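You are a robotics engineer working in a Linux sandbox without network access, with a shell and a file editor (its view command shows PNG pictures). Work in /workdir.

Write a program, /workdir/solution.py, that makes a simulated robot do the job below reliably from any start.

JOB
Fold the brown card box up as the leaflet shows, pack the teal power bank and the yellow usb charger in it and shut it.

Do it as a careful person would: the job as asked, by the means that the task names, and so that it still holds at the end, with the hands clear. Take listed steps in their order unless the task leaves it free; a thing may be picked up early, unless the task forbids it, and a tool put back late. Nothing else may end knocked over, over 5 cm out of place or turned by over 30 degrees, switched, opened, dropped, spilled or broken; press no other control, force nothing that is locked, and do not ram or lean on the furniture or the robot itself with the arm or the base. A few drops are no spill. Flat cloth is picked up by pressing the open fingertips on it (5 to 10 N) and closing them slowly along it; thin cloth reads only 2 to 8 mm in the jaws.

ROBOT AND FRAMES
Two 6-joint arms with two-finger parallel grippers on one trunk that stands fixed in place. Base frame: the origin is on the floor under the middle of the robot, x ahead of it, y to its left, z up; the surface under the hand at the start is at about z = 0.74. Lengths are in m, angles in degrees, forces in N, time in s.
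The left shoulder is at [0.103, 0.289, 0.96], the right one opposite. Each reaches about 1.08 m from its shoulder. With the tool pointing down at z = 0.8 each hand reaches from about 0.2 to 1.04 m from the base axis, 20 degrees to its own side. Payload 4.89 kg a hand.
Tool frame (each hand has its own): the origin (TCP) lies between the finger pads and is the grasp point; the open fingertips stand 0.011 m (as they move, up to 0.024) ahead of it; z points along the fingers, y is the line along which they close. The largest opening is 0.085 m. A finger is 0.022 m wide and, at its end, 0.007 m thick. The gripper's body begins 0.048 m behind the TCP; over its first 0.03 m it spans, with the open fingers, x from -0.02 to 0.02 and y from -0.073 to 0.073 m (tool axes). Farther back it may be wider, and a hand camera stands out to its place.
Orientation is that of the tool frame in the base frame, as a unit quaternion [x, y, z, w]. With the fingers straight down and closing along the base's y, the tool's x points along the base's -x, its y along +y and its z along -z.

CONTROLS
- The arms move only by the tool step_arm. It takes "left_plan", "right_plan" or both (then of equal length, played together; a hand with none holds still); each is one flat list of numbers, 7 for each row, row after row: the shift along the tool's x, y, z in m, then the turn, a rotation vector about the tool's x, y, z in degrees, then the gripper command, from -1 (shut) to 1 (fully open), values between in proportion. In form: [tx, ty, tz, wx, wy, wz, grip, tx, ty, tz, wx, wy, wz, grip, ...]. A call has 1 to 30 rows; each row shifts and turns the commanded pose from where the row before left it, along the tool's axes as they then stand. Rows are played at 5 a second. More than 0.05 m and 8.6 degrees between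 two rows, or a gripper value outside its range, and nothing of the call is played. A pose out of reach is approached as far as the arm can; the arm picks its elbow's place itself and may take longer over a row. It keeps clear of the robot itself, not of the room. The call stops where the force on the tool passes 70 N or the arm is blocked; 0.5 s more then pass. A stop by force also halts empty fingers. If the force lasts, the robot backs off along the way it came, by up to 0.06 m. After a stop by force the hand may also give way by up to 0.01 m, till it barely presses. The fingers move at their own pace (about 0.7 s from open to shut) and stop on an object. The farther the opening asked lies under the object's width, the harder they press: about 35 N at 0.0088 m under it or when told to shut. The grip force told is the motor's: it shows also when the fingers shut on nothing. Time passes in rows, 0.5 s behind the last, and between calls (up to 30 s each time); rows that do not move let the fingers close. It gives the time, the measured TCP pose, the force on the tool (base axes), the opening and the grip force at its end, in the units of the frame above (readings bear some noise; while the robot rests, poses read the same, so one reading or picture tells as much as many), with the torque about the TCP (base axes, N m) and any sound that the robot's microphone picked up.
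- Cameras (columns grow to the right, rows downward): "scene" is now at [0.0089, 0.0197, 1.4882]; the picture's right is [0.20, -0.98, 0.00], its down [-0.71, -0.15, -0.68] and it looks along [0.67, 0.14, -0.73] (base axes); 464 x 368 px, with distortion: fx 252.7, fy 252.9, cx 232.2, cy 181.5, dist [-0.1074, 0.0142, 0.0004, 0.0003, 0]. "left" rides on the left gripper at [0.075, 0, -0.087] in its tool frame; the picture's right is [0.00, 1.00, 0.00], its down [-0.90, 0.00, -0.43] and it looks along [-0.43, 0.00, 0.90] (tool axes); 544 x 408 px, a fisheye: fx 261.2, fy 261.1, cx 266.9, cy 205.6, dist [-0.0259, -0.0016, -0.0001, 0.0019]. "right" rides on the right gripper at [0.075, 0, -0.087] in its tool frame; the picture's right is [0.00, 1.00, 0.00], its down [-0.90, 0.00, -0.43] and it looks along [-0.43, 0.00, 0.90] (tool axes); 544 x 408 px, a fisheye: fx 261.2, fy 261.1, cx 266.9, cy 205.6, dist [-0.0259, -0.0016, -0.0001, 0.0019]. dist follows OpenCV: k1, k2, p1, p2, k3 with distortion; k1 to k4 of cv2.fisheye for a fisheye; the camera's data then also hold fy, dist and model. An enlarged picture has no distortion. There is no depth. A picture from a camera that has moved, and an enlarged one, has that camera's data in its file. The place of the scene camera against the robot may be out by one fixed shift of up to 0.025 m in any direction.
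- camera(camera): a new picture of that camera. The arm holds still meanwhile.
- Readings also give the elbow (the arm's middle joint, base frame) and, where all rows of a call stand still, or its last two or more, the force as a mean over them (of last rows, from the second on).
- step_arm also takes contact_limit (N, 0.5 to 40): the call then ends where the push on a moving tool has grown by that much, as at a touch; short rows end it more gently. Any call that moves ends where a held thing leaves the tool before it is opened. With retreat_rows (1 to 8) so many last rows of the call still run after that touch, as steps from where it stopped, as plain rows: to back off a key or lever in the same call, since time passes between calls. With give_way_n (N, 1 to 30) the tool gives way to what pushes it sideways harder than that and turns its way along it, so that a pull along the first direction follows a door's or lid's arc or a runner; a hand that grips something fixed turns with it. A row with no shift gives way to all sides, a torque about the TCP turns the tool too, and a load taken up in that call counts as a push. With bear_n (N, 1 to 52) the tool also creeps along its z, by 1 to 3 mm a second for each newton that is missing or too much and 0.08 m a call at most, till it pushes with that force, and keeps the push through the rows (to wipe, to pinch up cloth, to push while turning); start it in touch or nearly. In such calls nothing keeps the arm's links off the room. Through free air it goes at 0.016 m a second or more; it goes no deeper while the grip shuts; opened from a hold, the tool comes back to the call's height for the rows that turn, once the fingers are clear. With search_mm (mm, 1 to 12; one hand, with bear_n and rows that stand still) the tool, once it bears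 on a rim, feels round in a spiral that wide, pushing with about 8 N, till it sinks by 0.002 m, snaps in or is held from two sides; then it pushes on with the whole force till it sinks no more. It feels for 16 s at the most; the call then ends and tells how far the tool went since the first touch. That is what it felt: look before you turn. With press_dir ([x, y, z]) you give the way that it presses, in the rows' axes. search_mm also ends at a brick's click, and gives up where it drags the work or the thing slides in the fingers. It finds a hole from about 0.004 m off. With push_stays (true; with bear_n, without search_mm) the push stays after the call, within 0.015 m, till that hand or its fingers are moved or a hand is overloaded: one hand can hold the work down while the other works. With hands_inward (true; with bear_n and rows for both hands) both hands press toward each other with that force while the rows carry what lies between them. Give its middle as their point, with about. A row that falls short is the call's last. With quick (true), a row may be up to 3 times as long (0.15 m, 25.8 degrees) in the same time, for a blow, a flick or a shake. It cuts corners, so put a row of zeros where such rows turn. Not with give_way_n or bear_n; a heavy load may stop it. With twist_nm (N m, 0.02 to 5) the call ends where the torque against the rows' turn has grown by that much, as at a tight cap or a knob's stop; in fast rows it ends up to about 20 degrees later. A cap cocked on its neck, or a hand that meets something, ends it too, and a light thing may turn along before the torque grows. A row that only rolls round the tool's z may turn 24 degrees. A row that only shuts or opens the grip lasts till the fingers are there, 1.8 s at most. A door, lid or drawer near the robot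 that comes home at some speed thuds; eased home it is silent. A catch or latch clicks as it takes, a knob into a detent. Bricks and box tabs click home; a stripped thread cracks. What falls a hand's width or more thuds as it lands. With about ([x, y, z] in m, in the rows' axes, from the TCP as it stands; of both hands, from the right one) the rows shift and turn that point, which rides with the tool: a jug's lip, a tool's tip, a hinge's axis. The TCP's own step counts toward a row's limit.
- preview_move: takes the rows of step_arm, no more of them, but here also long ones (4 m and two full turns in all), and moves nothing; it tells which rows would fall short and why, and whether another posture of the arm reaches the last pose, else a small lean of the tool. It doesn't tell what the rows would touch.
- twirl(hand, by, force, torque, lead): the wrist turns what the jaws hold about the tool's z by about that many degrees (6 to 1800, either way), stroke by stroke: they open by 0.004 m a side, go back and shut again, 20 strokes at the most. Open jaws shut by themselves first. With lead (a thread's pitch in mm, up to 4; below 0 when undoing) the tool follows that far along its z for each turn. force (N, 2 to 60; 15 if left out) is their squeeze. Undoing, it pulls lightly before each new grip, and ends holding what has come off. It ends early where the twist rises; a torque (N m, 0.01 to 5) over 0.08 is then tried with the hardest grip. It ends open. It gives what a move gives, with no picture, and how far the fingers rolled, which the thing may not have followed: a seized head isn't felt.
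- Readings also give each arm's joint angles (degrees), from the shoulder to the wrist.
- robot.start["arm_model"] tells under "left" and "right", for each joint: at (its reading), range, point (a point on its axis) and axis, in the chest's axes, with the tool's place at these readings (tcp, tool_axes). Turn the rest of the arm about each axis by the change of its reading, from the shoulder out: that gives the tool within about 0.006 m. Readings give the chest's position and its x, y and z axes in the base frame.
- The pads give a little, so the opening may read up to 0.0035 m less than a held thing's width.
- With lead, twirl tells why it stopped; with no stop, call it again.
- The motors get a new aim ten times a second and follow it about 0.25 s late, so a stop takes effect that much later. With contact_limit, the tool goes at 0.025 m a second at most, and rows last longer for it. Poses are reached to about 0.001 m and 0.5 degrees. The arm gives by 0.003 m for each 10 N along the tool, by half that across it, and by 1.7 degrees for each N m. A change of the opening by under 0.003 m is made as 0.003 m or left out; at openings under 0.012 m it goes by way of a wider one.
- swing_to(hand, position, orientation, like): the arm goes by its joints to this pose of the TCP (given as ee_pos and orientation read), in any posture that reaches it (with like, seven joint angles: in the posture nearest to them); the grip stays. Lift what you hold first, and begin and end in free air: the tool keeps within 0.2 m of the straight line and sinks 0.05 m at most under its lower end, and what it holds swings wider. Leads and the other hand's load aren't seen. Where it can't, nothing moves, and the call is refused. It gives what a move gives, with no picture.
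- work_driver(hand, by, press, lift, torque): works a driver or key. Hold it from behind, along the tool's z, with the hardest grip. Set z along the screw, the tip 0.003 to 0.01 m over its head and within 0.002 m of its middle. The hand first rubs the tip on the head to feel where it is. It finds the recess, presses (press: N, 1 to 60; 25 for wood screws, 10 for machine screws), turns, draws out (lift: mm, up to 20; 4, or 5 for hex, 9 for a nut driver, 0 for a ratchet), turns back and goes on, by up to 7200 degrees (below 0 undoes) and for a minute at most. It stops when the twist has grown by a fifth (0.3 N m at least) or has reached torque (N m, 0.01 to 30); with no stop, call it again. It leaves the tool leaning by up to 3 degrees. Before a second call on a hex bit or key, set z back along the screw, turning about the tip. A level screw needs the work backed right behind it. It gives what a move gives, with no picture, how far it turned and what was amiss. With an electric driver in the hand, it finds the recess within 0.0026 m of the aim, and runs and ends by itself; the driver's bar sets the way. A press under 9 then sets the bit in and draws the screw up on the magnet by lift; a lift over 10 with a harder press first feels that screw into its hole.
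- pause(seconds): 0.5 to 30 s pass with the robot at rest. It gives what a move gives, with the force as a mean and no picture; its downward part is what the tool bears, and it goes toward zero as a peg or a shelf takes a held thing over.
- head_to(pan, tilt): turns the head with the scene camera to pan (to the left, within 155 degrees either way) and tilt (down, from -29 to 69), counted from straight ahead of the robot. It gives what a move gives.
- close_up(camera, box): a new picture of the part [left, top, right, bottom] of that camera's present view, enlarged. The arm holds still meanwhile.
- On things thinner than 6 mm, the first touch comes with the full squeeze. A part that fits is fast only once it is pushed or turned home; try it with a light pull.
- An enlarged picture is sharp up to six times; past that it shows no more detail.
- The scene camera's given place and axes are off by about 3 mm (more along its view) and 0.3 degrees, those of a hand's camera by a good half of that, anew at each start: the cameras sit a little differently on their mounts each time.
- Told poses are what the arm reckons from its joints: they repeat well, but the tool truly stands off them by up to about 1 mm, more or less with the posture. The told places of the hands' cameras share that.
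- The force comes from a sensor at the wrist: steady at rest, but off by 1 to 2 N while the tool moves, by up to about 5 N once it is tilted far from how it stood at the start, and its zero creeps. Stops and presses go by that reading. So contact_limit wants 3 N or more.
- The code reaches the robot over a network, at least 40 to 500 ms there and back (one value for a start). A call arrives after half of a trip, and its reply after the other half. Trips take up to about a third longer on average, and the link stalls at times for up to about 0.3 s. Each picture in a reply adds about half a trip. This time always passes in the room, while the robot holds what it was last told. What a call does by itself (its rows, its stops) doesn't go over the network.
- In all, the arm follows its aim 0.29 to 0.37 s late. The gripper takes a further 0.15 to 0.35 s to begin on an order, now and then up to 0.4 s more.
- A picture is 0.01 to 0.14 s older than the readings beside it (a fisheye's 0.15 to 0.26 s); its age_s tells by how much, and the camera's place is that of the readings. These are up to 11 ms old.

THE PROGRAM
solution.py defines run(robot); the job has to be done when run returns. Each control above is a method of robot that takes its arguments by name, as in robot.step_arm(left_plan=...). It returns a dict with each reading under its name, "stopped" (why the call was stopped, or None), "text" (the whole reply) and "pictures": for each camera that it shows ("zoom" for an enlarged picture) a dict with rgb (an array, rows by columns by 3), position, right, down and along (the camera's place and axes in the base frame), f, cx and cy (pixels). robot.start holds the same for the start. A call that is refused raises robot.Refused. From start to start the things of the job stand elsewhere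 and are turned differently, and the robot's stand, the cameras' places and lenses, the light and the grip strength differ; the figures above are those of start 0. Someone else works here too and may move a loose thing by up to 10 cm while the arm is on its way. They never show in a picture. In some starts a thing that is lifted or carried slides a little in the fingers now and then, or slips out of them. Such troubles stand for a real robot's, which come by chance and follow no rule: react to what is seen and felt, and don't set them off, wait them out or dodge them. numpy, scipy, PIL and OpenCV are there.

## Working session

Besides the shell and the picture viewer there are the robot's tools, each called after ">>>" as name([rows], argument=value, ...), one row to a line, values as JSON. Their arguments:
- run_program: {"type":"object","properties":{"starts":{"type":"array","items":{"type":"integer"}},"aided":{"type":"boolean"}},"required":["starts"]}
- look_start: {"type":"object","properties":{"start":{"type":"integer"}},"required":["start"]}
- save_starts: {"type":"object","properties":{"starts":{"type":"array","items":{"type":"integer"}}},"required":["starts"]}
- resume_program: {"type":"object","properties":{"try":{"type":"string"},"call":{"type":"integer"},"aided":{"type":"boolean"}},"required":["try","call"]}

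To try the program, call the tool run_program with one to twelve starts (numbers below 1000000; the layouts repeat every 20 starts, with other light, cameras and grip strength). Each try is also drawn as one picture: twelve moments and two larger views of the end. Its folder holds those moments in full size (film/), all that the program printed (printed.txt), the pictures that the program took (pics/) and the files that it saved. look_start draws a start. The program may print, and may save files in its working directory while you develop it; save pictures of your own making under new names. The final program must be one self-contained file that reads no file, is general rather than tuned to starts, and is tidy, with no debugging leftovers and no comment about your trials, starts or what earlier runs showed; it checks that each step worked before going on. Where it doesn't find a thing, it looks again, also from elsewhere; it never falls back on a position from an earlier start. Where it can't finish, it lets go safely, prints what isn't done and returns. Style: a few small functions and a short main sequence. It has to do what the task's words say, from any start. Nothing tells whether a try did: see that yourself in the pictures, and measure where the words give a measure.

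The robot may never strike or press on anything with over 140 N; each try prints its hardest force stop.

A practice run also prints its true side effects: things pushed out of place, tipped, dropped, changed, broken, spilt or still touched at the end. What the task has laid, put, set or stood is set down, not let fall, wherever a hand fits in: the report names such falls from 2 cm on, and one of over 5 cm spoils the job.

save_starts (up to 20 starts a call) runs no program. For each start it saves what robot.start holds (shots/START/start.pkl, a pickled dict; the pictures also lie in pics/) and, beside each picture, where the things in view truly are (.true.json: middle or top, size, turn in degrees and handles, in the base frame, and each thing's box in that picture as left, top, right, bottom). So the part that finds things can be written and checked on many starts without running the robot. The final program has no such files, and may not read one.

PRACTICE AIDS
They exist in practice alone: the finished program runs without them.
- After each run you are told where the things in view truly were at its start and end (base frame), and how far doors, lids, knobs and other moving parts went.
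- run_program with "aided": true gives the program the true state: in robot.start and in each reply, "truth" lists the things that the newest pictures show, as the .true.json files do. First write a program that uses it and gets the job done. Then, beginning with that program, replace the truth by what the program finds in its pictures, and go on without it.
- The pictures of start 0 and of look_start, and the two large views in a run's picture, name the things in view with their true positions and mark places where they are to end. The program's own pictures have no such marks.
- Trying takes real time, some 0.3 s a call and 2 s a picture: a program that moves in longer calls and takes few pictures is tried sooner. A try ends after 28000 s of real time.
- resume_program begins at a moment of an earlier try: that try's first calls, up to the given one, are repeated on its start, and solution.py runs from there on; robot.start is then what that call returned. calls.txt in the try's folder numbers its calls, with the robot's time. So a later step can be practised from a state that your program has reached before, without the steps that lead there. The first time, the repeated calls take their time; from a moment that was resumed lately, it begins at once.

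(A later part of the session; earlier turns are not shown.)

>>> run_program(starts=[1,2,3,4,6,9,11,13,15,16,19], aided=true)

```text
start 1: the program ran to its end; ended at 999 s after 401 calls; force stops 0; side effects: none; picture: runs/038_start1/film.png
truly, at the start (base frame, m): brown card box middle [0.688, -0.002, 0.741], turned 29.0 degrees; teal power bank middle [0.597, 0.351, 0.751], turned 120.0 degrees; brown card box inside top [0.688, -0.001, 0.743], turned 29.0 degrees; yellow usb charger middle [0.695, -0.321, 0.751], turned -83.0 degrees; brown card box left front ear middle [0.628, -0.138, 0.741], turned to -0.0 degrees (shut 90.0, open 0.0); brown card box left side middle [0.584, -0.06, 0.741], turned to 0.0 degrees (shut 90.0, open 0.0); brown card box lid flap middle [0.569, 0.212, 0.741], turned to 0.0 degrees (shut 90.0, open 0.0); brown card box left back ear middle [0.543, 0.015, 0.741], turned to 0.0 degrees (shut 90.0, open 0.0); brown card box right lid wing middle [0.7, 0.2, 0.741], turned to 0.0 degrees (shut 90.0, open 0.0); brown card box front wall middle [0.731, -0.078, 0.741], turned to -0.0 degrees (shut 90.0, open 0.0); brown card box lid middle [0.606, 0.145, 0.741], turned to -0.0 degrees (shut 90.0, open 0.0); brown card box wall top middle [0.743, -0.101, 0.741], turned to -0.0 degrees (shut 90.0, open 0.0); brown card box inner wall middle [0.756, -0.123, 0.741], turned to 0.0 degrees (shut 90.0, open 0.0); brown card box left lid wing middle [0.51, 0.094, 0.741], turned to 0.0 degrees (shut 90.0, open 0.0); brown card box back wall middle [0.646, 0.074, 0.741], turned to -0.0 degrees (shut 90.0, open 0.0); brown card box right back ear middle [0.75, 0.131, 0.741], turned to 0.0 degrees (shut 90.0, open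 0.0)
truly, at the end (base frame, m): brown card box middle [0.541, -0.057, 0.741], turned 1.0 degrees; teal power bank middle [0.566, -0.054, 0.754], turned -179.0 degrees; brown card box inside top [0.541, -0.055, 0.743], turned 1.0 degrees; yellow usb charger middle [0.487, -0.049, 0.754], turned -89.0 degrees; brown card box wall top middle [0.542, -0.118, 0.787], turned to 88.8 degrees (shut 90.0, open 0.0); brown card box front wall middle [0.542, -0.121, 0.764], turned to 89.3 degrees (shut 90.0, open 0.0); brown card box inner wall middle [0.542, -0.114, 0.765], turned to 90.3 degrees (shut 90.0, open 0.0); brown card box lid flap middle [0.542, -0.11, 0.772], turned to 88.0 degrees (shut 90.0, open 0.0); brown card box left side middle [0.445, -0.058, 0.764], turned to 90.0 degrees (shut 90.0, open 0.0); brown card box left lid wing middle [0.45, -0.054, 0.772], turned to 92.1 degrees (shut 90.0, open 0.0); brown card box lid middle [0.541, -0.05, 0.788], turned to 91.2 degrees (shut 90.0, open 0.0); brown card box right lid wing middle [0.633, -0.052, 0.772], turned to 90.7 degrees (shut 90.0, open 0.0); brown card box right side middle [0.638, -0.056, 0.764], turned to 89.4 degrees (shut 90.0, open 0.0); brown card box left back ear middle [0.47, 0.003, 0.764], turned to 89.4 degrees (shut 90.0, open 0.0); brown card box back wall middle [0.541, 0.008, 0.764], turned to 87.0 degrees (shut 90.0, open 0.0)
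truly, parts that move: brown card box left front ear turns from 90 (shut) to 0 (open) degrees: -0 at the start, -0 to 145.7 on the way, 89.6 at the end; brown card box left side turns from 90 (shut) to 0 (open) degrees: 0 at the start, 0 to 129.4 on the way, 90 at the end; brown card box lid flap turns from 90 (shut) to 0 (open) degrees: 0 at the start, 0 to 114.1 on the way, 88 at the end; brown card box left back ear turns from 90 (shut) to 0 (open) degrees: 0 at the start, 0 to 158.6 on the way, 89.4 at the end; brown card box right lid wing turns from 90 (shut) to 0 (open) degrees: 0 at the start, 0 to 153.1 on the way, 90.7 at the end; brown card box front wall turns from 90 (shut) to 0 (open) degrees: -0 at the start, -0 to 91.4 on the way, 89.3 at the end; brown card box lid turns from 90 (shut) to 0 (open) degrees: -0 at the start, -0 to 91.2 on the way, 91.2 at the end; brown card box wall top turns from 90 (shut) to 0 (open) degrees: -0 at the start, -0 to 97.9 on the way, 88.8 at the end

start 2: the program ran to its end; ended at 937 s after 412 calls; force stops 0; side effects: none; picture: runs/038_start2/film.png
truly, at the start (base frame, m): brown card box middle [0.596, 0.05, 0.741], turned 176.0 degrees; teal power bank middle [0.582, 0.302, 0.751], turned -12.0 degrees; brown card box inside top [0.595, 0.048, 0.743], turned 176.0 degrees; yellow usb charger middle [0.497, -0.273, 0.751], turned 12.0 degrees; brown card box lid flap middle [0.579, -0.195, 0.741], turned to 0.0 degrees (shut 90.0, open 0.0); brown card box lid middle [0.584, -0.118, 0.741], turned to -0.0 degrees (shut 90.0, open 0.0); brown card box inner wall middle [0.605, 0.188, 0.741], turned to 0.0 degrees (shut 90.0, open 0.0); brown card box right lid wing middle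 [0.475, -0.113, 0.741], turned to 0.0 degrees (shut 90.0, open 0.0); brown card box left lid wing middle [0.692, -0.128, 0.741], turned to 0.0 degrees (shut 90.0, open 0.0); brown card box wall top middle [0.603, 0.162, 0.741], turned to -0.0 degrees (shut 90.0, open 0.0); brown card box left front ear middle [0.72, 0.131, 0.741], turned to -0.0 degrees (shut 90.0, open 0.0); brown card box back wall middle [0.59, -0.037, 0.741], turned to -0.0 degrees (shut 90.0, open 0.0); brown card box front wall middle [0.601, 0.137, 0.741], turned to -0.0 degrees (shut 90.0, open 0.0); brown card box right back ear middle [0.471, -0.028, 0.741], turned to 0.0 degrees (shut 90.0, open 0.0); brown card box left back ear middle [0.708, -0.044, 0.741], turned to 0.0 degrees (shut 90.0, open 0.0); brown card box right front ear middle [0.483, 0.147, 0.741], turned to -0.0 degrees (shut 90.0, open 0.0)
truly, at the end (base frame, m): brown card box middle [0.543, 0.055, 0.741], turned 180.0 degrees; teal power bank middle [0.566, 0.054, 0.754], turned -1.0 degrees; brown card box inside top [0.543, 0.053, 0.743], turned 180.0 degrees; yellow usb charger middle [0.487, 0.043, 0.754], turned 89.0 degrees; brown card box wall top middle [0.544, 0.116, 0.787], turned to 89.1 degrees (shut 90.0, open 0.0); brown card box front wall middle [0.544, 0.119, 0.764], turned to 89.3 degrees (shut 90.0, open 0.0); brown card box inner wall middle [0.544, 0.112, 0.765], turned to 90.0 degrees (shut 90.0, open 0.0); brown card box lid flap middle [0.543, 0.107, 0.772], turned to 88.1 degrees (shut 90.0, open 0.0); brown card box right side middle [0.447, 0.055, 0.764], turned to 89.8 degrees (shut 90.0, open 0.0); brown card box right lid wing middle [0.452, 0.051, 0.772], turned to 93.3 degrees (shut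 90.0, open 0.0); brown card box lid middle [0.543, 0.047, 0.788], turned to 91.1 degrees (shut 90.0, open 0.0); brown card box left lid wing middle [0.635, 0.05, 0.772], turned to 91.2 degrees (shut 90.0, open 0.0); brown card box left side middle [0.64, 0.054, 0.764], turned to 89.2 degrees (shut 90.0, open 0.0); brown card box right back ear middle [0.472, -0.006, 0.764], turned to 89.4 degrees (shut 90.0, open 0.0); brown card box back wall middle [0.543, -0.011, 0.764], turned to 87.0 degrees (shut 90.0, open 0.0)
truly, parts that move: brown card box lid flap turns from 90 (shut) to 0 (open) degrees: 0 at the start, 0 to 116.4 on the way, 88.1 at the end; brown card box lid turns from 90 (shut) to 0 (open) degrees: -0 at the start, -0 to 91.1 on the way, 91.1 at the end; brown card box inner wall turns from 90 (shut) to 0 (open) degrees: 0 at the start, 0 to 108.2 on the way, 90 at the end; brown card box right lid wing turns from 90 (shut) to 0 (open) degrees: 0 at the start, 0 to 156.2 on the way, 93.3 at the end; brown card box left lid wing turns from 90 (shut) to 0 (open) degrees: 0 at the start, 0 to 152.8 on the way, 91.2 at the end; brown card box wall top turns from 90 (shut) to 0 (open) degrees: -0 at the start, -0 to 97.8 on the way, 89.1 at the end; brown card box left front ear turns from 90 (shut) to 0 (open) degrees: -0 at the start, -0 to 138.9 on the way, 89.6 at the end; brown card box back wall turns from 90 (shut) to 0 (open) degrees: -0 at the start, -0.1 to 90.8 on the way, 87 at the end

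start 3: the program ran to its end; ended at 904 s after 382 calls; force stops 0; side effects: none; picture: runs/038_start3/film.png
truly, at the start (base frame, m): brown card box middle [0.491, 0.021, 0.741], turned -167.0 degrees; teal power bank middle [0.649, 0.286, 0.751], turned 117.0 degrees; brown card box inside top [0.491, 0.02, 0.743], turned -167.0 degrees; yellow usb charger middle [0.51, -0.295, 0.751], turned -13.0 degrees; brown card box lid flap middle [0.548, -0.217, 0.741], turned to 0.0 degrees (shut 90.0, open 0.0); brown card box left lid wing middle [0.636, -0.12, 0.741], turned to 0.0 degrees (shut 90.0, open 0.0); brown card box left front ear middle [0.586, 0.136, 0.741], turned to -0.0 degrees (shut 90.0, open 0.0); brown card box lid middle [0.53, -0.142, 0.741], turned to -0.0 degrees (shut 90.0, open 0.0); brown card box inner wall middle [0.459, 0.156, 0.741], turned to 0.0 degrees (shut 90.0, open 0.0); brown card box wall top middle [0.465, 0.131, 0.741], turned to -0.0 degrees (shut 90.0, open 0.0); brown card box front wall middle [0.471, 0.106, 0.741], turned to -0.0 degrees (shut 90.0, open 0.0); brown card box left back ear middle [0.626, -0.035, 0.741], turned to 0.0 degrees (shut 90.0, open 0.0); brown card box left side middle [0.607, 0.049, 0.741], turned to 0.0 degrees (shut 90.0, open 0.0); brown card box right lid wing middle [0.425, -0.17, 0.741], turned to 0.0 degrees (shut 90.0, open 0.0); brown card box back wall middle [0.511, -0.063, 0.741], turned to -0.0 degrees (shut 90.0, open 0.0); leaflet middle [0.833, 0.036, 0.873], turned -88.0 degrees
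truly, at the end (base frame, m): brown card box middle [0.439, 0.059, 0.741], turned -180.0 degrees; teal power bank middle [0.469, 0.062, 0.754], turned 180.0 degrees; brown card box inside top [0.439, 0.057, 0.743], turned -180.0 degrees; yellow usb charger middle [0.383, 0.052, 0.754], turned 91.0 degrees; brown card box wall top middle [0.439, 0.12, 0.787], turned to 85.7 degrees (shut 90.0, open 0.0); brown card box front wall middle [0.439, 0.123, 0.764], turned to 89.4 degrees (shut 90.0, open 0.0); brown card box inner wall middle [0.439, 0.116, 0.765], turned to 93.4 degrees (shut 90.0, open 0.0); brown card box lid flap middle [0.439, 0.112, 0.769], turned to 86.9 degrees (shut 90.0, open 0.0); brown card box lid middle [0.439, 0.052, 0.787], turned to 92.6 degrees (shut 90.0, open 0.0); brown card box left side middle [0.536, 0.059, 0.764], turned to 89.1 degrees (shut 90.0, open 0.0); brown card box left lid wing middle [0.53, 0.055, 0.77], turned to 92.8 degrees (shut 90.0, open 0.0); brown card box right lid wing middle [0.348, 0.054, 0.77], turned to 91.5 degrees (shut 90.0, open 0.0); brown card box right side middle [0.342, 0.059, 0.764], turned to 89.7 degrees (shut 90.0, open 0.0); brown card box back wall middle [0.439, -0.006, 0.764], turned to 87.2 degrees (shut 90.0, open 0.0); brown card box left back ear middle [0.511, -0.002, 0.764], turned to 89.3 degrees (shut 90.0, open 0.0)
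truly, parts that move: brown card box lid flap turns from 90 (shut) to 0 (open) degrees: 0 at the start, 0 to 122.3 on the way, 86.9 at the end; brown card box left lid wing turns from 90 (shut) to 0 (open) degrees: 0 at the start, 0 to 156.3 on the way, 92.8 at the end; brown card box left front ear turns from 90 (shut) to 0 (open) degrees: -0 at the start, -0 to 148.6 on the way, 89.6 at the end; brown card box lid turns from 90 (shut) to 0 (open) degrees: -0 at the start, -0 to 92.6 on the way, 92.6 at the end; brown card box inner wall turns from 90 (shut) to 0 (open) degrees: 0 at the start, 0 to 109.8 on the way, 93.4 at the end; brown card box wall top turns from 90 (shut) to 0 (open) degrees: -0 at the start, -0 to 97.6 on the way, 85.7 at the end; brown card box front wall turns from 90 (shut) to 0 (open) degrees: -0 at the start, -0 to 91.4 on the way, 89.4 at the end; brown card box left back ear turns from 90 (shut) to 0 (open) degrees: 0 at the start, 0 to 158.9 on the way, 89.3 at the end

start 4: the program ran to its end; ended at 1082 s after 401 calls; force stops 0; side effects: none; picture: runs/038_start4/film.png
truly, at the start (base frame, m): brown card box middle [0.525, 0.151, 0.741], turned -164.0 degrees; teal power bank middle [0.541, 0.381, 0.751], turned -98.0 degrees; brown card box inside top [0.525, 0.149, 0.743], turned -164.0 degrees; yellow usb charger middle [0.677, -0.184, 0.751], turned 34.0 degrees; brown card box inner wall middle [0.488, 0.284, 0.741], turned to 0.0 degrees (shut 90.0, open 0.0); brown card box wall top middle [0.494, 0.26, 0.741], turned to -0.0 degrees (shut 90.0, open 0.0); brown card box front wall middle [0.501, 0.235, 0.741], turned to -0.0 degrees (shut 90.0, open 0.0); brown card box left front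 ear middle [0.615, 0.269, 0.741], turned to -0.0 degrees (shut 90.0, open 0.0); brown card box lid flap middle [0.59, -0.085, 0.741], turned to 0.0 degrees (shut 90.0, open 0.0); brown card box lid middle [0.57, -0.011, 0.741], turned to -0.0 degrees (shut 90.0, open 0.0); brown card box right lid wing middle [0.466, -0.043, 0.741], turned to 0.0 degrees (shut 90.0, open 0.0); brown card box left side middle [0.639, 0.183, 0.741], turned to 0.0 degrees (shut 90.0, open 0.0); brown card box right front ear middle [0.386, 0.205, 0.741], turned to -0.0 degrees (shut 90.0, open 0.0); brown card box back wall middle [0.548, 0.067, 0.741], turned to -0.0 degrees (shut 90.0, open 0.0); brown card box left lid wing middle [0.675, 0.015, 0.741], turned to 0.0 degrees (shut 90.0, open 0.0); brown card box right back ear middle [0.433, 0.036, 0.741], turned to 0.0 degrees (shut 90.0, open 0.0)
truly, at the end (base frame, m): brown card box middle [0.441, 0.056, 0.741], turned 180.0 degrees; teal power bank middle [0.464, 0.055, 0.754], turned -1.0 degrees; brown card box inside top [0.441, 0.055, 0.743], turned 180.0 degrees; yellow usb charger middle [0.387, 0.045, 0.754], turned 90.0 degrees; brown card box wall top middle [0.442, 0.117, 0.787], turned to 84.1 degrees (shut 90.0, open 0.0); brown card box front wall middle [0.442, 0.121, 0.764], turned to 89.4 degrees (shut 90.0, open 0.0); brown card box lid flap middle [0.442, 0.109, 0.775], turned to 89.0 degrees (shut 90.0, open 0.0); brown card box inner wall middle [0.442, 0.114, 0.765], turned to 95.0 degrees (shut 90.0, open 0.0); brown card box lid middle [0.441, 0.049, 0.79], turned to 89.9 degrees (shut 90.0, open 0.0); brown card box left lid wing middle [0.534, 0.052, 0.773], turned to 88.2 degrees (shut 90.0, open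 0.0); brown card box left side middle [0.538, 0.056, 0.764], turned to 89.1 degrees (shut 90.0, open 0.0); brown card box right lid wing middle [0.35, 0.053, 0.773], turned to 93.3 degrees (shut 90.0, open 0.0); brown card box right side middle [0.345, 0.057, 0.764], turned to 89.8 degrees (shut 90.0, open 0.0); brown card box back wall middle [0.441, -0.009, 0.764], turned to 86.9 degrees (shut 90.0, open 0.0); brown card box left back ear middle [0.512, -0.005, 0.764], turned to 89.3 degrees (shut 90.0, open 0.0)
truly, parts that move: brown card box inner wall turns from 90 (shut) to 0 (open) degrees: 0 at the start, 0 to 107.9 on the way, 95 at the end; brown card box wall top turns from 90 (shut) to 0 (open) degrees: -0 at the start, -0 to 95.7 on the way, 84.1 at the end; brown card box front wall turns from 90 (shut) to 0 (open) degrees: -0 at the start, -0 to 91.2 on the way, 89.4 at the end; brown card box left front ear turns from 90 (shut) to 0 (open) degrees: -0 at the start, -0 to 142.1 on the way, 89.6 at the end; brown card box lid flap turns from 90 (shut) to 0 (open) degrees: 0 at the start, 0 to 117.3 on the way, 89 at the end; brown card box lid turns from 90 (shut) to 0 (open) degrees: -0 at the start, -0 to 89.9 on the way, 89.9 at the end; brown card box right lid wing turns from 90 (shut) to 0 (open) degrees: 0 at the start, 0 to 157.1 on the way, 93.3 at the end; brown card box left side turns from 90 (shut) to 0 (open) degrees: 0 at the start, 0 to 129.9 on the way, 89.1 at the end

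start 6: the program ran to its end; ended at 1067 s after 386 calls; force stops 0; side effects: none; picture: runs/038_start6/film.png
truly, at the start (base frame, m): brown card box middle [0.584, 0.099, 0.741], turned -32.0 degrees; teal power bank middle [0.655, 0.49, 0.751], turned 95.0 degrees; brown card box inside top [0.585, 0.1, 0.743], turned -32.0 degrees; yellow usb charger middle [0.476, -0.265, 0.751], turned 167.0 degrees; brown card box inner wall middle [0.511, -0.018, 0.741], turned to 0.0 degrees (shut 90.0, open 0.0); brown card box wall top middle [0.524, 0.004, 0.741], turned to -0.0 degrees (shut 90.0, open 0.0); brown card box right front ear middle [0.637, -0.04, 0.741], turned to -0.0 degrees (shut 90.0, open 0.0); brown card box front wall middle [0.538, 0.026, 0.741], turned to -0.0 degrees (shut 90.0, open 0.0); brown card box left lid wing middle [0.584, 0.302, 0.741], turned to 0.0 degrees (shut 90.0, open 0.0); brown card box right side middle [0.685, 0.035, 0.741], turned to 0.0 degrees (shut 90.0, open 0.0); brown card box lid flap middle [0.716, 0.306, 0.741], turned to 0.0 degrees (shut 90.0, open 0.0); brown card box left front ear middle [0.436, 0.087, 0.741], turned to -0.0 degrees (shut 90.0, open 0.0); brown card box lid middle [0.675, 0.241, 0.741], turned to -0.0 degrees (shut 90.0, open 0.0); brown card box left back ear middle [0.53, 0.235, 0.741], turned to 0.0 degrees (shut 90.0, open 0.0); brown card box left side middle [0.484, 0.163, 0.741], turned to 0.0 degrees (shut 90.0, open 0.0); brown card box right back ear middle [0.731, 0.108, 0.741], turned to 0.0 degrees (shut 90.0, open 0.0)
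truly, at the end (base frame, m): brown card box middle [0.49, -0.057, 0.741], turned 0.0 degrees; teal power bank middle [0.515, -0.058, 0.754], turned -180.0 degrees; brown card box inside top [0.49, -0.055, 0.743], turned 0.0 degrees; yellow usb charger middle [0.439, -0.054, 0.754], turned -89.0 degrees; brown card box wall top middle [0.49, -0.118, 0.787], turned to 86.9 degrees (shut 90.0, open 0.0); brown card box front wall middle [0.49, -0.121, 0.764], turned to 89.3 degrees (shut 90.0, open 0.0); brown card box lid flap middle [0.49, -0.109, 0.773], turned to 88.4 degrees (shut 90.0, open 0.0); brown card box inner wall middle [0.49, -0.114, 0.765], turned to 92.2 degrees (shut 90.0, open 0.0); brown card box lid middle [0.489, -0.049, 0.789], turned to 90.8 degrees (shut 90.0, open 0.0); brown card box left lid wing middle [0.398, -0.053, 0.772], turned to 92.9 degrees (shut 90.0, open 0.0); brown card box left side middle [0.393, -0.057, 0.764], turned to 90.1 degrees (shut 90.0, open 0.0); brown card box right lid wing middle [0.581, -0.053, 0.772], turned to 92.8 degrees (shut 90.0, open 0.0); brown card box right side middle [0.586, -0.057, 0.764], turned to 89.3 degrees (shut 90.0, open 0.0); brown card box back wall middle [0.489, 0.009, 0.764], turned to 87.0 degrees (shut 90.0, open 0.0); brown card box left back ear middle [0.418, 0.004, 0.764], turned to 89.4 degrees (shut 90.0, open 0.0)
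truly, parts that move: brown card box inner wall turns from 90 (shut) to 0 (open) degrees: 0 at the start, 0 to 109.4 on the way, 92.2 at the end; brown card box wall top turns from 90 (shut) to 0 (open) degrees: -0 at the start, -0 to 97.9 on the way, 86.9 at the end; brown card box right front ear turns from 90 (shut) to 0 (open) degrees: -0 at the start, -0 to 139 on the way, 89.6 at the end; brown card box front wall turns from 90 (shut) to 0 (open) degrees: -0 at the start, -0 to 91.4 on the way, 89.3 at the end; brown card box left lid wing turns from 90 (shut) to 0 (open) degrees: 0 at the start, 0 to 156.2 on the way, 92.9 at the end; brown card box right side turns from 90 (shut) to 0 (open) degrees: 0 at the start, 0 to 133.2 on the way, 89.3 at the end; brown card box lid flap turns from 90 (shut) to 0 (open) degrees: 0 at the start, 0 to 120.9 on the way, 88.4 at the end; brown card box left front ear turns from 90 (shut) to 0 (open) degrees: -0 at the start, -0 to 145.4 on the way, 89.6 at the end

start 9: the program ran to its end; ended at 969 s after 412 calls; force stops 0; side effects: none; picture: runs/038_start9/film.png
truly, at the start (base frame, m): brown card box middle [0.646, -0.103, 0.741], turned -142.0 degrees; teal power bank middle [0.548, 0.226, 0.751], turned -135.0 degrees; brown card box inside top [0.647, -0.104, 0.743], turned -142.0 degrees; yellow usb charger middle [0.545, -0.323, 0.751], turned -7.0 degrees; brown card box right back ear middle [0.605, -0.244, 0.741], turned to 0.0 degrees (shut 90.0, open 0.0); brown card box right lid wing middle [0.665, -0.305, 0.741], turned to 0.0 degrees (shut 90.0, open 0.0); brown card box right side middle [0.552, -0.176, 0.741], turned to 0.0 degrees (shut 90.0, open 0.0); brown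 card box back wall middle [0.699, -0.171, 0.741], turned to -0.0 degrees (shut 90.0, open 0.0); brown card box lid middle [0.749, -0.236, 0.741], turned to -0.0 degrees (shut 90.0, open 0.0); brown card box right front ear middle [0.497, -0.105, 0.741], turned to -0.0 degrees (shut 90.0, open 0.0); brown card box lid flap middle [0.796, -0.297, 0.741], turned to 0.0 degrees (shut 90.0, open 0.0); brown card box inner wall middle [0.562, 0.006, 0.741], turned to 0.0 degrees (shut 90.0, open 0.0); brown card box wall top middle [0.577, -0.014, 0.741], turned to -0.0 degrees (shut 90.0, open 0.0); brown card box front wall middle [0.593, -0.034, 0.741], turned to -0.0 degrees (shut 90.0, open 0.0); brown card box left front ear middle [0.686, 0.041, 0.741], turned to -0.0 degrees (shut 90.0, open 0.0); brown card box left side middle [0.741, -0.03, 0.741], turned to 0.0 degrees (shut 90.0, open 0.0)
truly, at the end (base frame, m): brown card box middle [0.539, 0.053, 0.741], turned 179.0 degrees; teal power bank middle [0.564, 0.052, 0.754], turned 178.0 degrees; brown card box inside top [0.539, 0.052, 0.743], turned 179.0 degrees; yellow usb charger middle [0.487, 0.044, 0.754], turned 88.0 degrees; brown card box wall top middle [0.54, 0.114, 0.787], turned to 83.5 degrees (shut 90.0, open 0.0); brown card box front wall middle [0.54, 0.118, 0.764], turned to 89.4 degrees (shut 90.0, open 0.0); brown card box inner wall middle [0.54, 0.111, 0.765], turned to 95.6 degrees (shut 90.0, open 0.0); brown card box lid flap middle [0.54, 0.106, 0.773], turned to 88.4 degrees (shut 90.0, open 0.0); brown card box right lid wing middle [0.447, 0.051, 0.772], turned to 91.5 degrees (shut 90.0, open 0.0); brown card box right side middle [0.442, 0.056, 0.764], turned to 90.2 degrees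 (shut 90.0, open 0.0); brown card box lid middle [0.539, 0.046, 0.789], turned to 90.8 degrees (shut 90.0, open 0.0); brown card box left lid wing middle [0.63, 0.047, 0.772], turned to 91.0 degrees (shut 90.0, open 0.0); brown card box left side middle [0.635, 0.051, 0.764], turned to 90.1 degrees (shut 90.0, open 0.0); brown card box right back ear middle [0.466, -0.006, 0.764], turned to 89.4 degrees (shut 90.0, open 0.0); brown card box back wall middle [0.537, -0.012, 0.764], turned to 87.0 degrees (shut 90.0, open 0.0)
truly, parts that move: brown card box right back ear turns from 90 (shut) to 0 (open) degrees: 0 at the start, 0 to 159.7 on the way, 89.4 at the end; brown card box right lid wing turns from 90 (shut) to 0 (open) degrees: 0 at the start, 0 to 154.3 on the way, 91.5 at the end; brown card box right side turns from 90 (shut) to 0 (open) degrees: 0 at the start, 0 to 130.2 on the way, 90.2 at the end; brown card box back wall turns from 90 (shut) to 0 (open) degrees: -0 at the start, -0.1 to 90.8 on the way, 87 at the end; brown card box lid turns from 90 (shut) to 0 (open) degrees: -0 at the start, -0 to 90.8 on the way, 90.8 at the end; brown card box right front ear turns from 90 (shut) to 0 (open) degrees: -0 at the start, -0 to 141.3 on the way, 89.6 at the end; brown card box lid flap turns from 90 (shut) to 0 (open) degrees: 0 at the start, 0 to 115.8 on the way, 88.4 at the end; brown card box inner wall turns from 90 (shut) to 0 (open) degrees: 0 at the start, 0 to 110.8 on the way, 95.6 at the end

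start 11: the program ran to its end; ended at 925 s after 400 calls; force stops 0; side effects: none; picture: runs/038_start11/film.png
truly, at the start (base frame, m): brown card box middle [0.542, -0.112, 0.741], turned 2.0 degrees; teal power bank middle [0.481, 0.274, 0.751], turned 1.0 degrees; brown card box inside top [0.542, -0.11, 0.743], turned 2.0 degrees; yellow usb charger middle [0.454, -0.372, 0.751], turned 1.0 degrees; brown card box lid middle [0.536, 0.056, 0.741], turned to -0.0 degrees (shut 90.0, open 0.0); brown card box lid flap middle [0.534, 0.133, 0.741], turned to 0.0 degrees (shut 90.0, open 0.0); brown card box inner wall middle [0.546, -0.25, 0.741], turned to 0.0 degrees (shut 90.0, open 0.0); brown card box right lid wing middle [0.645, 0.062, 0.741], turned to 0.0 degrees (shut 90.0, open 0.0); brown card box wall top middle [0.545, -0.225, 0.741], turned to -0.0 degrees (shut 90.0, open 0.0); brown card box back wall middle [0.539, -0.025, 0.741], turned to -0.0 degrees (shut 90.0, open 0.0); brown card box left lid wing middle [0.428, 0.055, 0.741], turned to 0.0 degrees (shut 90.0, open 0.0); brown card box right front ear middle [0.664, -0.197, 0.741], turned to -0.0 degrees (shut 90.0, open 0.0); brown card box front wall middle [0.545, -0.199, 0.741], turned to -0.0 degrees (shut 90.0, open 0.0); brown card box right back ear middle [0.658, -0.022, 0.741], turned to 0.0 degrees (shut 90.0, open 0.0); brown card box left back ear middle [0.42, -0.03, 0.741], turned to 0.0 degrees (shut 90.0, open 0.0); brown card box left front ear middle [0.426, -0.205, 0.741], turned to -0.0 degrees (shut 90.0, open 0.0)
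truly, at the end (base frame, m): brown card box middle [0.44, -0.055, 0.741], turned 0.0 degrees; teal power bank middle [0.467, -0.054, 0.754], turned 0.0 degrees; brown card box inside top [0.44, -0.054, 0.743], turned 0.0 degrees; yellow usb charger middle [0.388, -0.065, 0.754], turned 91.0 degrees; brown card box wall top middle [0.44, -0.116, 0.786], turned to 90.8 degrees (shut 90.0, open 0.0); brown card box front wall middle [0.44, -0.12, 0.764], turned to 89.3 degrees (shut 90.0, open 0.0); brown card box inner wall middle [0.44, -0.113, 0.764], turned to 88.3 degrees (shut 90.0, open 0.0); brown card box lid flap middle [0.44, -0.108, 0.77], turned to 87.3 degrees (shut 90.0, open 0.0); brown card box lid middle [0.44, -0.048, 0.787], turned to 92.1 degrees (shut 90.0, open 0.0); brown card box right lid wing middle [0.531, -0.051, 0.771], turned to 92.3 degrees (shut 90.0, open 0.0); brown card box right side middle [0.537, -0.055, 0.764], turned to 89.2 degrees (shut 90.0, open 0.0); brown card box left lid wing middle [0.348, -0.052, 0.771], turned to 92.2 degrees (shut 90.0, open 0.0); brown card box left side middle [0.343, -0.056, 0.764], turned to 89.7 degrees (shut 90.0, open 0.0); brown card box back wall middle [0.439, 0.01, 0.764], turned to 87.1 degrees (shut 90.0, open 0.0); brown card box right back ear middle [0.511, 0.006, 0.764], turned to 89.3 degrees (shut 90.0, open 0.0)
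truly, parts that move: brown card box lid turns from 90 (shut) to 0 (open) degrees: -0 at the start, -0 to 92.1 on the way, 92.1 at the end; brown card box lid flap turns from 90 (shut) to 0 (open) degrees: 0 at the start, 0 to 119.3 on the way, 87.3 at the end; brown card box inner wall turns from 90 (shut) to 0 (open) degrees: 0 at the start, 0 to 109.1 on the way, 88.3 at the end; brown card box right lid wing turns from 90 (shut) to 0 (open) degrees: 0 at the start, 0 to 155.3 on the way, 92.3 at the end; brown card box wall top turns from 90 (shut) to 0 (open) degrees: -0 at the start, -0 to 97.5 on the way, 90.8 at the end; brown card box back wall turns from 90 (shut) to 0 (open) degrees: -0 at the start, -0.2 to 90.8 on the way, 87.1 at the end; brown card box left lid wing turns from 90 (shut) to 0 (open) degrees: 0 at the start, 0 to 154.9 on the way, 92.2 at the end; brown card box right front ear turns from 90 (shut) to 0 (open) degrees: -0 at the start, -0 to 142.3 on the way, 89.6 at the end

start 13: the program ran to its end; ended at 933 s after 407 calls; force stops 0; side effects: none; picture: runs/038_start13/film.png
truly, at the start (base frame, m): brown card box middle [0.552, -0.11, 0.741], turned -173.0 degrees; teal power bank middle [0.651, 0.219, 0.751], turned 81.0 degrees; brown card box inside top [0.553, -0.112, 0.743], turned -173.0 degrees; yellow usb charger middle [0.561, -0.462, 0.751], turned -32.0 degrees; brown card box inner wall middle [0.536, 0.027, 0.741], turned to 0.0 degrees (shut 90.0, open 0.0); brown card box wall top middle [0.539, 0.002, 0.741], turned to -0.0 degrees (shut 90.0, open 0.0); brown card box lid middle [0.573, -0.277, 0.741], turned to -0.0 degrees (shut 90.0, open 0.0); brown card box lid flap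 middle [0.582, -0.354, 0.741], turned to 0.0 degrees (shut 90.0, open 0.0); brown card box right lid wing middle [0.465, -0.293, 0.741], turned to 0.0 degrees (shut 90.0, open 0.0); brown card box front wall middle [0.542, -0.024, 0.741], turned to -0.0 degrees (shut 90.0, open 0.0); brown card box back wall middle [0.563, -0.196, 0.741], turned to -0.0 degrees (shut 90.0, open 0.0); brown card box left front ear middle [0.66, -0.007, 0.741], turned to -0.0 degrees (shut 90.0, open 0.0); brown card box right back ear middle [0.445, -0.21, 0.741], turned to 0.0 degrees (shut 90.0, open 0.0); brown card box left lid wing middle [0.681, -0.267, 0.741], turned to 0.0 degrees (shut 90.0, open 0.0); brown card box right front ear middle [0.424, -0.036, 0.741], turned to -0.0 degrees (shut 90.0, open 0.0); brown card box left back ear middle [0.681, -0.181, 0.741], turned to 0.0 degrees (shut 90.0, open 0.0)
truly, at the end (base frame, m): brown card box middle [0.491, 0.057, 0.741], turned 180.0 degrees; teal power bank middle [0.521, 0.056, 0.754], turned 179.0 degrees; brown card box inside top [0.491, 0.055, 0.743], turned 180.0 degrees; yellow usb charger middle [0.439, 0.069, 0.754], turned -90.0 degrees; brown card box wall top middle [0.492, 0.118, 0.787], turned to 86.9 degrees (shut 90.0, open 0.0); brown card box front wall middle [0.492, 0.121, 0.764], turned to 89.3 degrees (shut 90.0, open 0.0); brown card box right front ear middle [0.424, 0.118, 0.764], turned to 89.6 degrees (shut 90.0, open 0.0); brown card box inner wall middle [0.492, 0.114, 0.765], turned to 92.1 degrees (shut 90.0, open 0.0); brown card box lid flap middle [0.492, 0.11, 0.771], turned to 87.8 degrees (shut 90.0, open 0.0); brown card box lid middle [0.491, 0.05, 0.788], turned to 91.5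 degrees (shut 90.0, open 0.0); brown card box right lid wing middle [0.4, 0.054, 0.771], turned to 92.2 degrees (shut 90.0, open 0.0); brown card box right side middle [0.395, 0.058, 0.764], turned to 89.9 degrees (shut 90.0, open 0.0); brown card box left lid wing middle [0.583, 0.052, 0.771], turned to 92.1 degrees (shut 90.0, open 0.0); brown card box left side middle [0.588, 0.056, 0.764], turned to 89.4 degrees (shut 90.0, open 0.0); brown card box back wall middle [0.491, -0.008, 0.764], turned to 87.1 degrees (shut 90.0, open 0.0); brown card box right back ear middle [0.42, -0.003, 0.764], turned to 89.4 degrees (shut 90.0, open 0.0)
truly, parts that move: brown card box inner wall turns from 90 (shut) to 0 (open) degrees: 0 at the start, 0 to 110.5 on the way, 92.1 at the end; brown card box wall top turns from 90 (shut) to 0 (open) degrees: -0 at the start, -0.1 to 98 on the way, 86.9 at the end; brown card box lid turns from 90 (shut) to 0 (open) degrees: -0 at the start, -0 to 91.5 on the way, 91.5 at the end; brown card box lid flap turns from 90 (shut) to 0 (open) degrees: 0 at the start, 0 to 118.7 on the way, 87.8 at the end; brown card box right lid wing turns from 90 (shut) to 0 (open) degrees: 0 at the start, 0 to 154.8 on the way, 92.2 at the end; brown card box front wall turns from 90 (shut) to 0 (open) degrees: -0 at the start, -0 to 91.3 on the way, 89.3 at the end; brown card box back wall turns from 90 (shut) to 0 (open) degrees: -0 at the start, -0.3 to 90.8 on the way, 87.1 at the end; brown card box left front ear turns from 90 (shut) to 0 (open) degrees: -0 at the start, -0 to 147.4 on the way, 89.6 at the end

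start 15: the program ran to its end; ended at 960 s after 402 calls; force stops 0; side effects: none; picture: runs/038_start15/film.png
truly, at the start (base frame, m): brown card box middle [0.511, -0.044, 0.741], turned -154.0 degrees; teal power bank middle [0.552, 0.273, 0.751], turned -31.0 degrees; brown card box inside top [0.511, -0.046, 0.743], turned -154.0 degrees; yellow usb charger middle [0.385, -0.285, 0.751], turned 128.0 degrees; brown card box right lid wing middle [0.487, -0.245, 0.741], turned to 0.0 degrees (shut 90.0, open 0.0); brown card box lid middle [0.583, -0.196, 0.741], turned to 0.0 degrees (shut 90.0, open 0.0); brown card box back wall middle [0.548, -0.123, 0.741], turned to 0.0 degrees (shut 90.0, open 0.0); brown card box right back ear middle [0.441, -0.173, 0.741], turned to 0.0 degrees (shut 90.0, open 0.0); brown card box lid flap middle [0.617, -0.266, 0.741], turned to 0.0 degrees (shut 90.0, open 0.0); brown card box left front ear middle [0.579, 0.088, 0.741], turned to -0.0 degrees (shut 90.0, open 0.0); brown card box right side middle [0.403, -0.096, 0.741], turned to 0.0 degrees (shut 90.0, open 0.0); brown card box left lid wing middle [0.683, -0.152, 0.741], turned to 0.0 degrees (shut 90.0, open 0.0); brown card box left back ear middle [0.655, -0.071, 0.741], turned to 0.0 degrees (shut 90.0, open 0.0); brown card box left side middle [0.618, 0.007, 0.741], turned to 0.0 degrees (shut 90.0, open 0.0); leaflet middle [0.814, -0.097, 0.873], turned -93.0 degrees; brown card box front wall middle [0.473, 0.034, 0.741], turned to -0.0 degrees (shut 90.0, open 0.0)
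truly, at the end (base frame, m): brown card box middle [0.439, 0.057, 0.741], turned 179.0 degrees; teal power bank middle [0.467, 0.055, 0.754], turned -1.0 degrees; brown card box inside top [0.439, 0.056, 0.743], turned 179.0 degrees; yellow usb charger middle [0.382, 0.051, 0.754], turned 89.0 degrees; brown card box wall top middle [0.44, 0.118, 0.787], turned to 86.4 degrees (shut 90.0, open 0.0); brown card box front wall middle [0.44, 0.122, 0.764], turned to 89.3 degrees (shut 90.0, open 0.0); brown card box lid flap middle [0.44, 0.11, 0.774], turned to 88.7 degrees (shut 90.0, open 0.0); brown card box inner wall middle [0.44, 0.115, 0.765], turned to 92.7 degrees (shut 90.0, open 0.0); brown card box lid middle [0.439, 0.05, 0.789], turned to 90.3 degrees (shut 90.0, open 0.0); brown card box left lid wing middle [0.531, 0.052, 0.773], turned to 89.0 degrees (shut 90.0, open 0.0); brown card box left side middle [0.536, 0.056, 0.764], turned to 89.0 degrees (shut 90.0, open 0.0); brown card box right lid wing middle [0.348, 0.055, 0.773], turned to 91.5 degrees (shut 90.0, open 0.0); brown card box right side middle [0.343, 0.059, 0.764], turned to 89.5 degrees (shut 90.0, open 0.0); brown card box back wall middle [0.438, -0.008, 0.764], turned to 86.9 degrees (shut 90.0, open 0.0); brown card box left back ear middle [0.51, -0.005, 0.764], turned to 89.3 degrees (shut 90.0, open 0.0)
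truly, parts that move: brown card box right lid wing turns from 90 (shut) to 0 (open) degrees: 0 at the start, 0 to 154 on the way, 91.5 at the end; brown card box lid turns from 90 (shut) to 0 (open) degrees: 0 at the start, 0 to 90.3 on the way, 90.3 at the end; brown card box back wall turns from 90 (shut) to 0 (open) degrees: 0 at the start, -0.2 to 90.8 on the way, 86.9 at the end; brown card box right back ear turns from 90 (shut) to 0 (open) degrees: 0 at the start, 0 to 157.7 on the way, 89.3 at the end; brown card box lid flap turns from 90 (shut) to 0 (open) degrees: 0 at the start, 0 to 116.1 on the way, 88.7 at the end; brown card box left front ear turns from 90 (shut) to 0 (open) degrees: -0 at the start, -0 to 144.9 on the way, 89.6 at the end; brown card box right side turns from 90 (shut) to 0 (open) degrees: 0 at the start, 0 to 128.8 on the way, 89.5 at the end; brown card box left lid wing turns from 90 (shut) to 0 (open) degrees: 0 at the start, 0 to 149.7 on the way, 89 at the end

start 16: the program ran to its end; ended at 973 s after 393 calls; force stops 0; side effects: none; picture: runs/038_start16/film.png
truly, at the start (base frame, m): brown card box middle [0.578, -0.03, 0.741], turned -150.0 degrees; teal power bank middle [0.582, 0.349, 0.751], turned -92.0 degrees; brown card box inside top [0.578, -0.031, 0.743], turned -150.0 degrees; yellow usb charger middle [0.698, -0.34, 0.751], turned 137.0 degrees; brown card box inner wall middle [0.509, 0.09, 0.741], turned to 0.0 degrees (shut 90.0, open 0.0); brown card box wall top middle [0.522, 0.068, 0.741], turned to -0.0 degrees (shut 90.0, open 0.0); brown card box left front ear middle [0.636, 0.107, 0.741], turned to -0.0 degrees (shut 90.0, open 0.0); brown card box front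 wall middle [0.534, 0.045, 0.741], turned to -0.0 degrees (shut 90.0, open 0.0); brown card box lid flap middle [0.7, -0.243, 0.741], turned to 0.0 degrees (shut 90.0, open 0.0); brown card box right lid wing middle [0.569, -0.232, 0.741], turned to 0.0 degrees (shut 90.0, open 0.0); brown card box left side middle [0.681, 0.029, 0.741], turned to 0.0 degrees (shut 90.0, open 0.0); brown card box lid middle [0.661, -0.176, 0.741], turned to -0.0 degrees (shut 90.0, open 0.0); brown card box right front ear middle [0.43, -0.012, 0.741], turned to -0.0 degrees (shut 90.0, open 0.0); brown card box right back ear middle [0.517, -0.164, 0.741], turned to 0.0 degrees (shut 90.0, open 0.0); brown card box back wall middle [0.621, -0.105, 0.741], turned to -0.0 degrees (shut 90.0, open 0.0); brown card box left lid wing middle [0.757, -0.124, 0.741], turned to 0.0 degrees (shut 90.0, open 0.0)
truly, at the end (base frame, m): brown card box middle [0.491, 0.054, 0.741], turned 179.0 degrees; teal power bank middle [0.518, 0.052, 0.754], turned -1.0 degrees; brown card box inside top [0.491, 0.052, 0.743], turned 179.0 degrees; yellow usb charger middle [0.44, 0.047, 0.754], turned 89.0 degrees; brown card box wall top middle [0.492, 0.115, 0.787], turned to 86.9 degrees (shut 90.0, open 0.0); brown card box front wall middle [0.492, 0.118, 0.764], turned to 89.3 degrees (shut 90.0, open 0.0); brown card box right front ear middle [0.424, 0.116, 0.764], turned to 89.6 degrees (shut 90.0, open 0.0); brown card box inner wall middle [0.491, 0.111, 0.765], turned to 92.2 degrees (shut 90.0, open 0.0); brown card box lid flap middle [0.491, 0.107, 0.773], turned to 88.3 degrees (shut 90.0, open 0.0); brown card box lid middle [0.491, 0.047, 0.789], turned to 90.9 degrees (shut 90.0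, open 0.0); brown card box right lid wing middle [0.4, 0.051, 0.772], turned to 93.0 degrees (shut 90.0, open 0.0); brown card box right side middle [0.394, 0.055, 0.764], turned to 90.0 degrees (shut 90.0, open 0.0); brown card box left lid wing middle [0.582, 0.049, 0.772], turned to 91.8 degrees (shut 90.0, open 0.0); brown card box left side middle [0.588, 0.053, 0.764], turned to 89.3 degrees (shut 90.0, open 0.0); brown card box back wall middle [0.49, -0.011, 0.764], turned to 87.0 degrees (shut 90.0, open 0.0); brown card box right back ear middle [0.419, -0.006, 0.764], turned to 89.6 degrees (shut 90.0, open 0.0)
truly, parts that move: brown card box inner wall turns from 90 (shut) to 0 (open) degrees: 0 at the start, 0 to 109.3 on the way, 92.2 at the end; brown card box wall top turns from 90 (shut) to 0 (open) degrees: -0 at the start, -0.1 to 97.7 on the way, 86.9 at the end; brown card box left front ear turns from 90 (shut) to 0 (open) degrees: -0 at the start, -0 to 145 on the way, 89.6 at the end; brown card box front wall turns from 90 (shut) to 0 (open) degrees: -0 at the start, -0.1 to 91.3 on the way, 89.3 at the end; brown card box lid flap turns from 90 (shut) to 0 (open) degrees: 0 at the start, 0 to 119.2 on the way, 88.3 at the end; brown card box right lid wing turns from 90 (shut) to 0 (open) degrees: 0 at the start, 0 to 155.7 on the way, 93 at the end; brown card box left side turns from 90 (shut) to 0 (open) degrees: 0 at the start, 0 to 132.4 on the way, 89.3 at the end; brown card box lid turns from 90 (shut) to 0 (open) degrees: -0 at the start, -0.1 to 90.9 on the way, 90.9 at the end

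start 19: the program ran to its end; ended at 1056 s after 408 calls; force stops 0; side effects: none; picture: runs/038_start19/film.png
truly, at the start (base frame, m): brown card box middle [0.622, -0.024, 0.741], turned 150.0 degrees; teal power bank middle [0.639, 0.211, 0.751], turned 138.0 degrees; brown card box inside top [0.622, -0.025, 0.743], turned 150.0 degrees; yellow usb charger middle [0.516, -0.361, 0.751], turned -138.0 degrees; brown card box lid flap middle [0.499, -0.236, 0.741], turned to 0.0 degrees (shut 90.0, open 0.0); brown card box left lid wing middle [0.63, -0.226, 0.741], turned to 0.0 degrees (shut 90.0, open 0.0); brown card box lid middle [0.538, -0.169, 0.741], turned to -0.0 degrees (shut 90.0, open 0.0); brown card box right front ear middle [0.565, 0.113, 0.741], turned to -0.0 degrees (shut 90.0, open 0.0); brown card box right side middle [0.519, 0.036, 0.741], turned to 0.0 degrees (shut 90.0, open 0.0); brown card box right lid wing middle [0.442, -0.117, 0.741], turned to 0.0 degrees (shut 90.0, open 0.0); brown card box wall top middle [0.679, 0.073, 0.741], turned to -0.0 degrees (shut 90.0, open 0.0); brown card box front wall middle [0.666, 0.051, 0.741], turned to -0.0 degrees (shut 90.0, open 0.0); brown card box inner wall middle [0.692, 0.095, 0.741], turned to 0.0 degrees (shut 90.0, open 0.0); brown card box back wall middle [0.579, -0.099, 0.741], turned to -0.0 degrees (shut 90.0, open 0.0); brown card box left back ear middle [0.682, -0.158, 0.741], turned to 0.0 degrees (shut 90.0, open 0.0); brown card box right back ear middle [0.476, -0.038, 0.741], turned to 0.0 degrees (shut 90.0, open 0.0)
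truly, at the end (base frame, m): brown card box middle [0.492, 0.058, 0.741], turned 179.0 degrees; teal power bank middle [0.52, 0.053, 0.754], turned 179.0 degrees; brown card box inside top [0.492, 0.056, 0.743], turned 179.0 degrees; yellow usb charger middle [0.439, 0.061, 0.754], turned -92.0 degrees; brown card box wall top middle [0.493, 0.119, 0.787], turned to 81.2 degrees (shut 90.0, open 0.0); brown card box front wall middle [0.493, 0.122, 0.764], turned to 89.4 degrees (shut 90.0, open 0.0); brown card box right front ear middle [0.426, 0.12, 0.764], turned to 89.6 degrees (shut 90.0, open 0.0); brown card box lid flap middle [0.493, 0.11, 0.774], turned to 88.8 degrees (shut 90.0, open 0.0); brown card box inner wall middle [0.493, 0.115, 0.765], turned to 97.8 degrees (shut 90.0, open 0.0); brown card box lid middle [0.492, 0.05, 0.789], turned to 90.1 degrees (shut 90.0, open 0.0); brown card box right lid wing middle [0.401, 0.056, 0.773], turned to 91.4 degrees (shut 90.0, open 0.0); brown card box right side middle [0.396, 0.06, 0.764], turned to 90.1 degrees (shut 90.0, open 0.0); brown card box left lid wing middle [0.584, 0.052, 0.773], turned to 90.9 degrees (shut 90.0, open 0.0); brown card box left side middle [0.589, 0.056, 0.764], turned to 88.8 degrees (shut 90.0, open 0.0); brown card box back wall middle [0.491, -0.008, 0.764], turned to 86.9 degrees (shut 90.0, open 0.0); brown card box right back ear middle [0.42, -0.002, 0.764], turned to 89.4 degrees (shut 90.0, open 0.0)
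truly, parts that move: brown card box lid flap turns from 90 (shut) to 0 (open) degrees: 0 at the start, 0 to 115.2 on the way, 88.8 at the end; brown card box left lid wing turns from 90 (shut) to 0 (open) degrees: 0 at the start, 0 to 153.5 on the way, 90.9 at the end; brown card box lid turns from 90 (shut) to 0 (open) degrees: -0 at the start, -0 to 90.1 on the way, 90.1 at the end; brown card box right front ear turns from 90 (shut) to 0 (open) degrees: -0 at the start, -0 to 141.9 on the way, 89.6 at the end; brown card box right side turns from 90 (shut) to 0 (open) degrees: 0 at the start, 0 to 129.4 on the way, 90.1 at the end; brown card box right lid wing turns from 90 (shut) to 0 (open) degrees: 0 at the start, 0 to 153.9 on the way, 91.4 at the end; brown card box wall top turns from 90 (shut) to 0 (open) degrees: -0 at the start, -0 to 91.5 on the way, 81.2 at the end; brown card box front wall turns from 90 (shut) to 0 (open) degrees: -0 at the start, -0 to 90.6 on the way, 89.4 at the end
```

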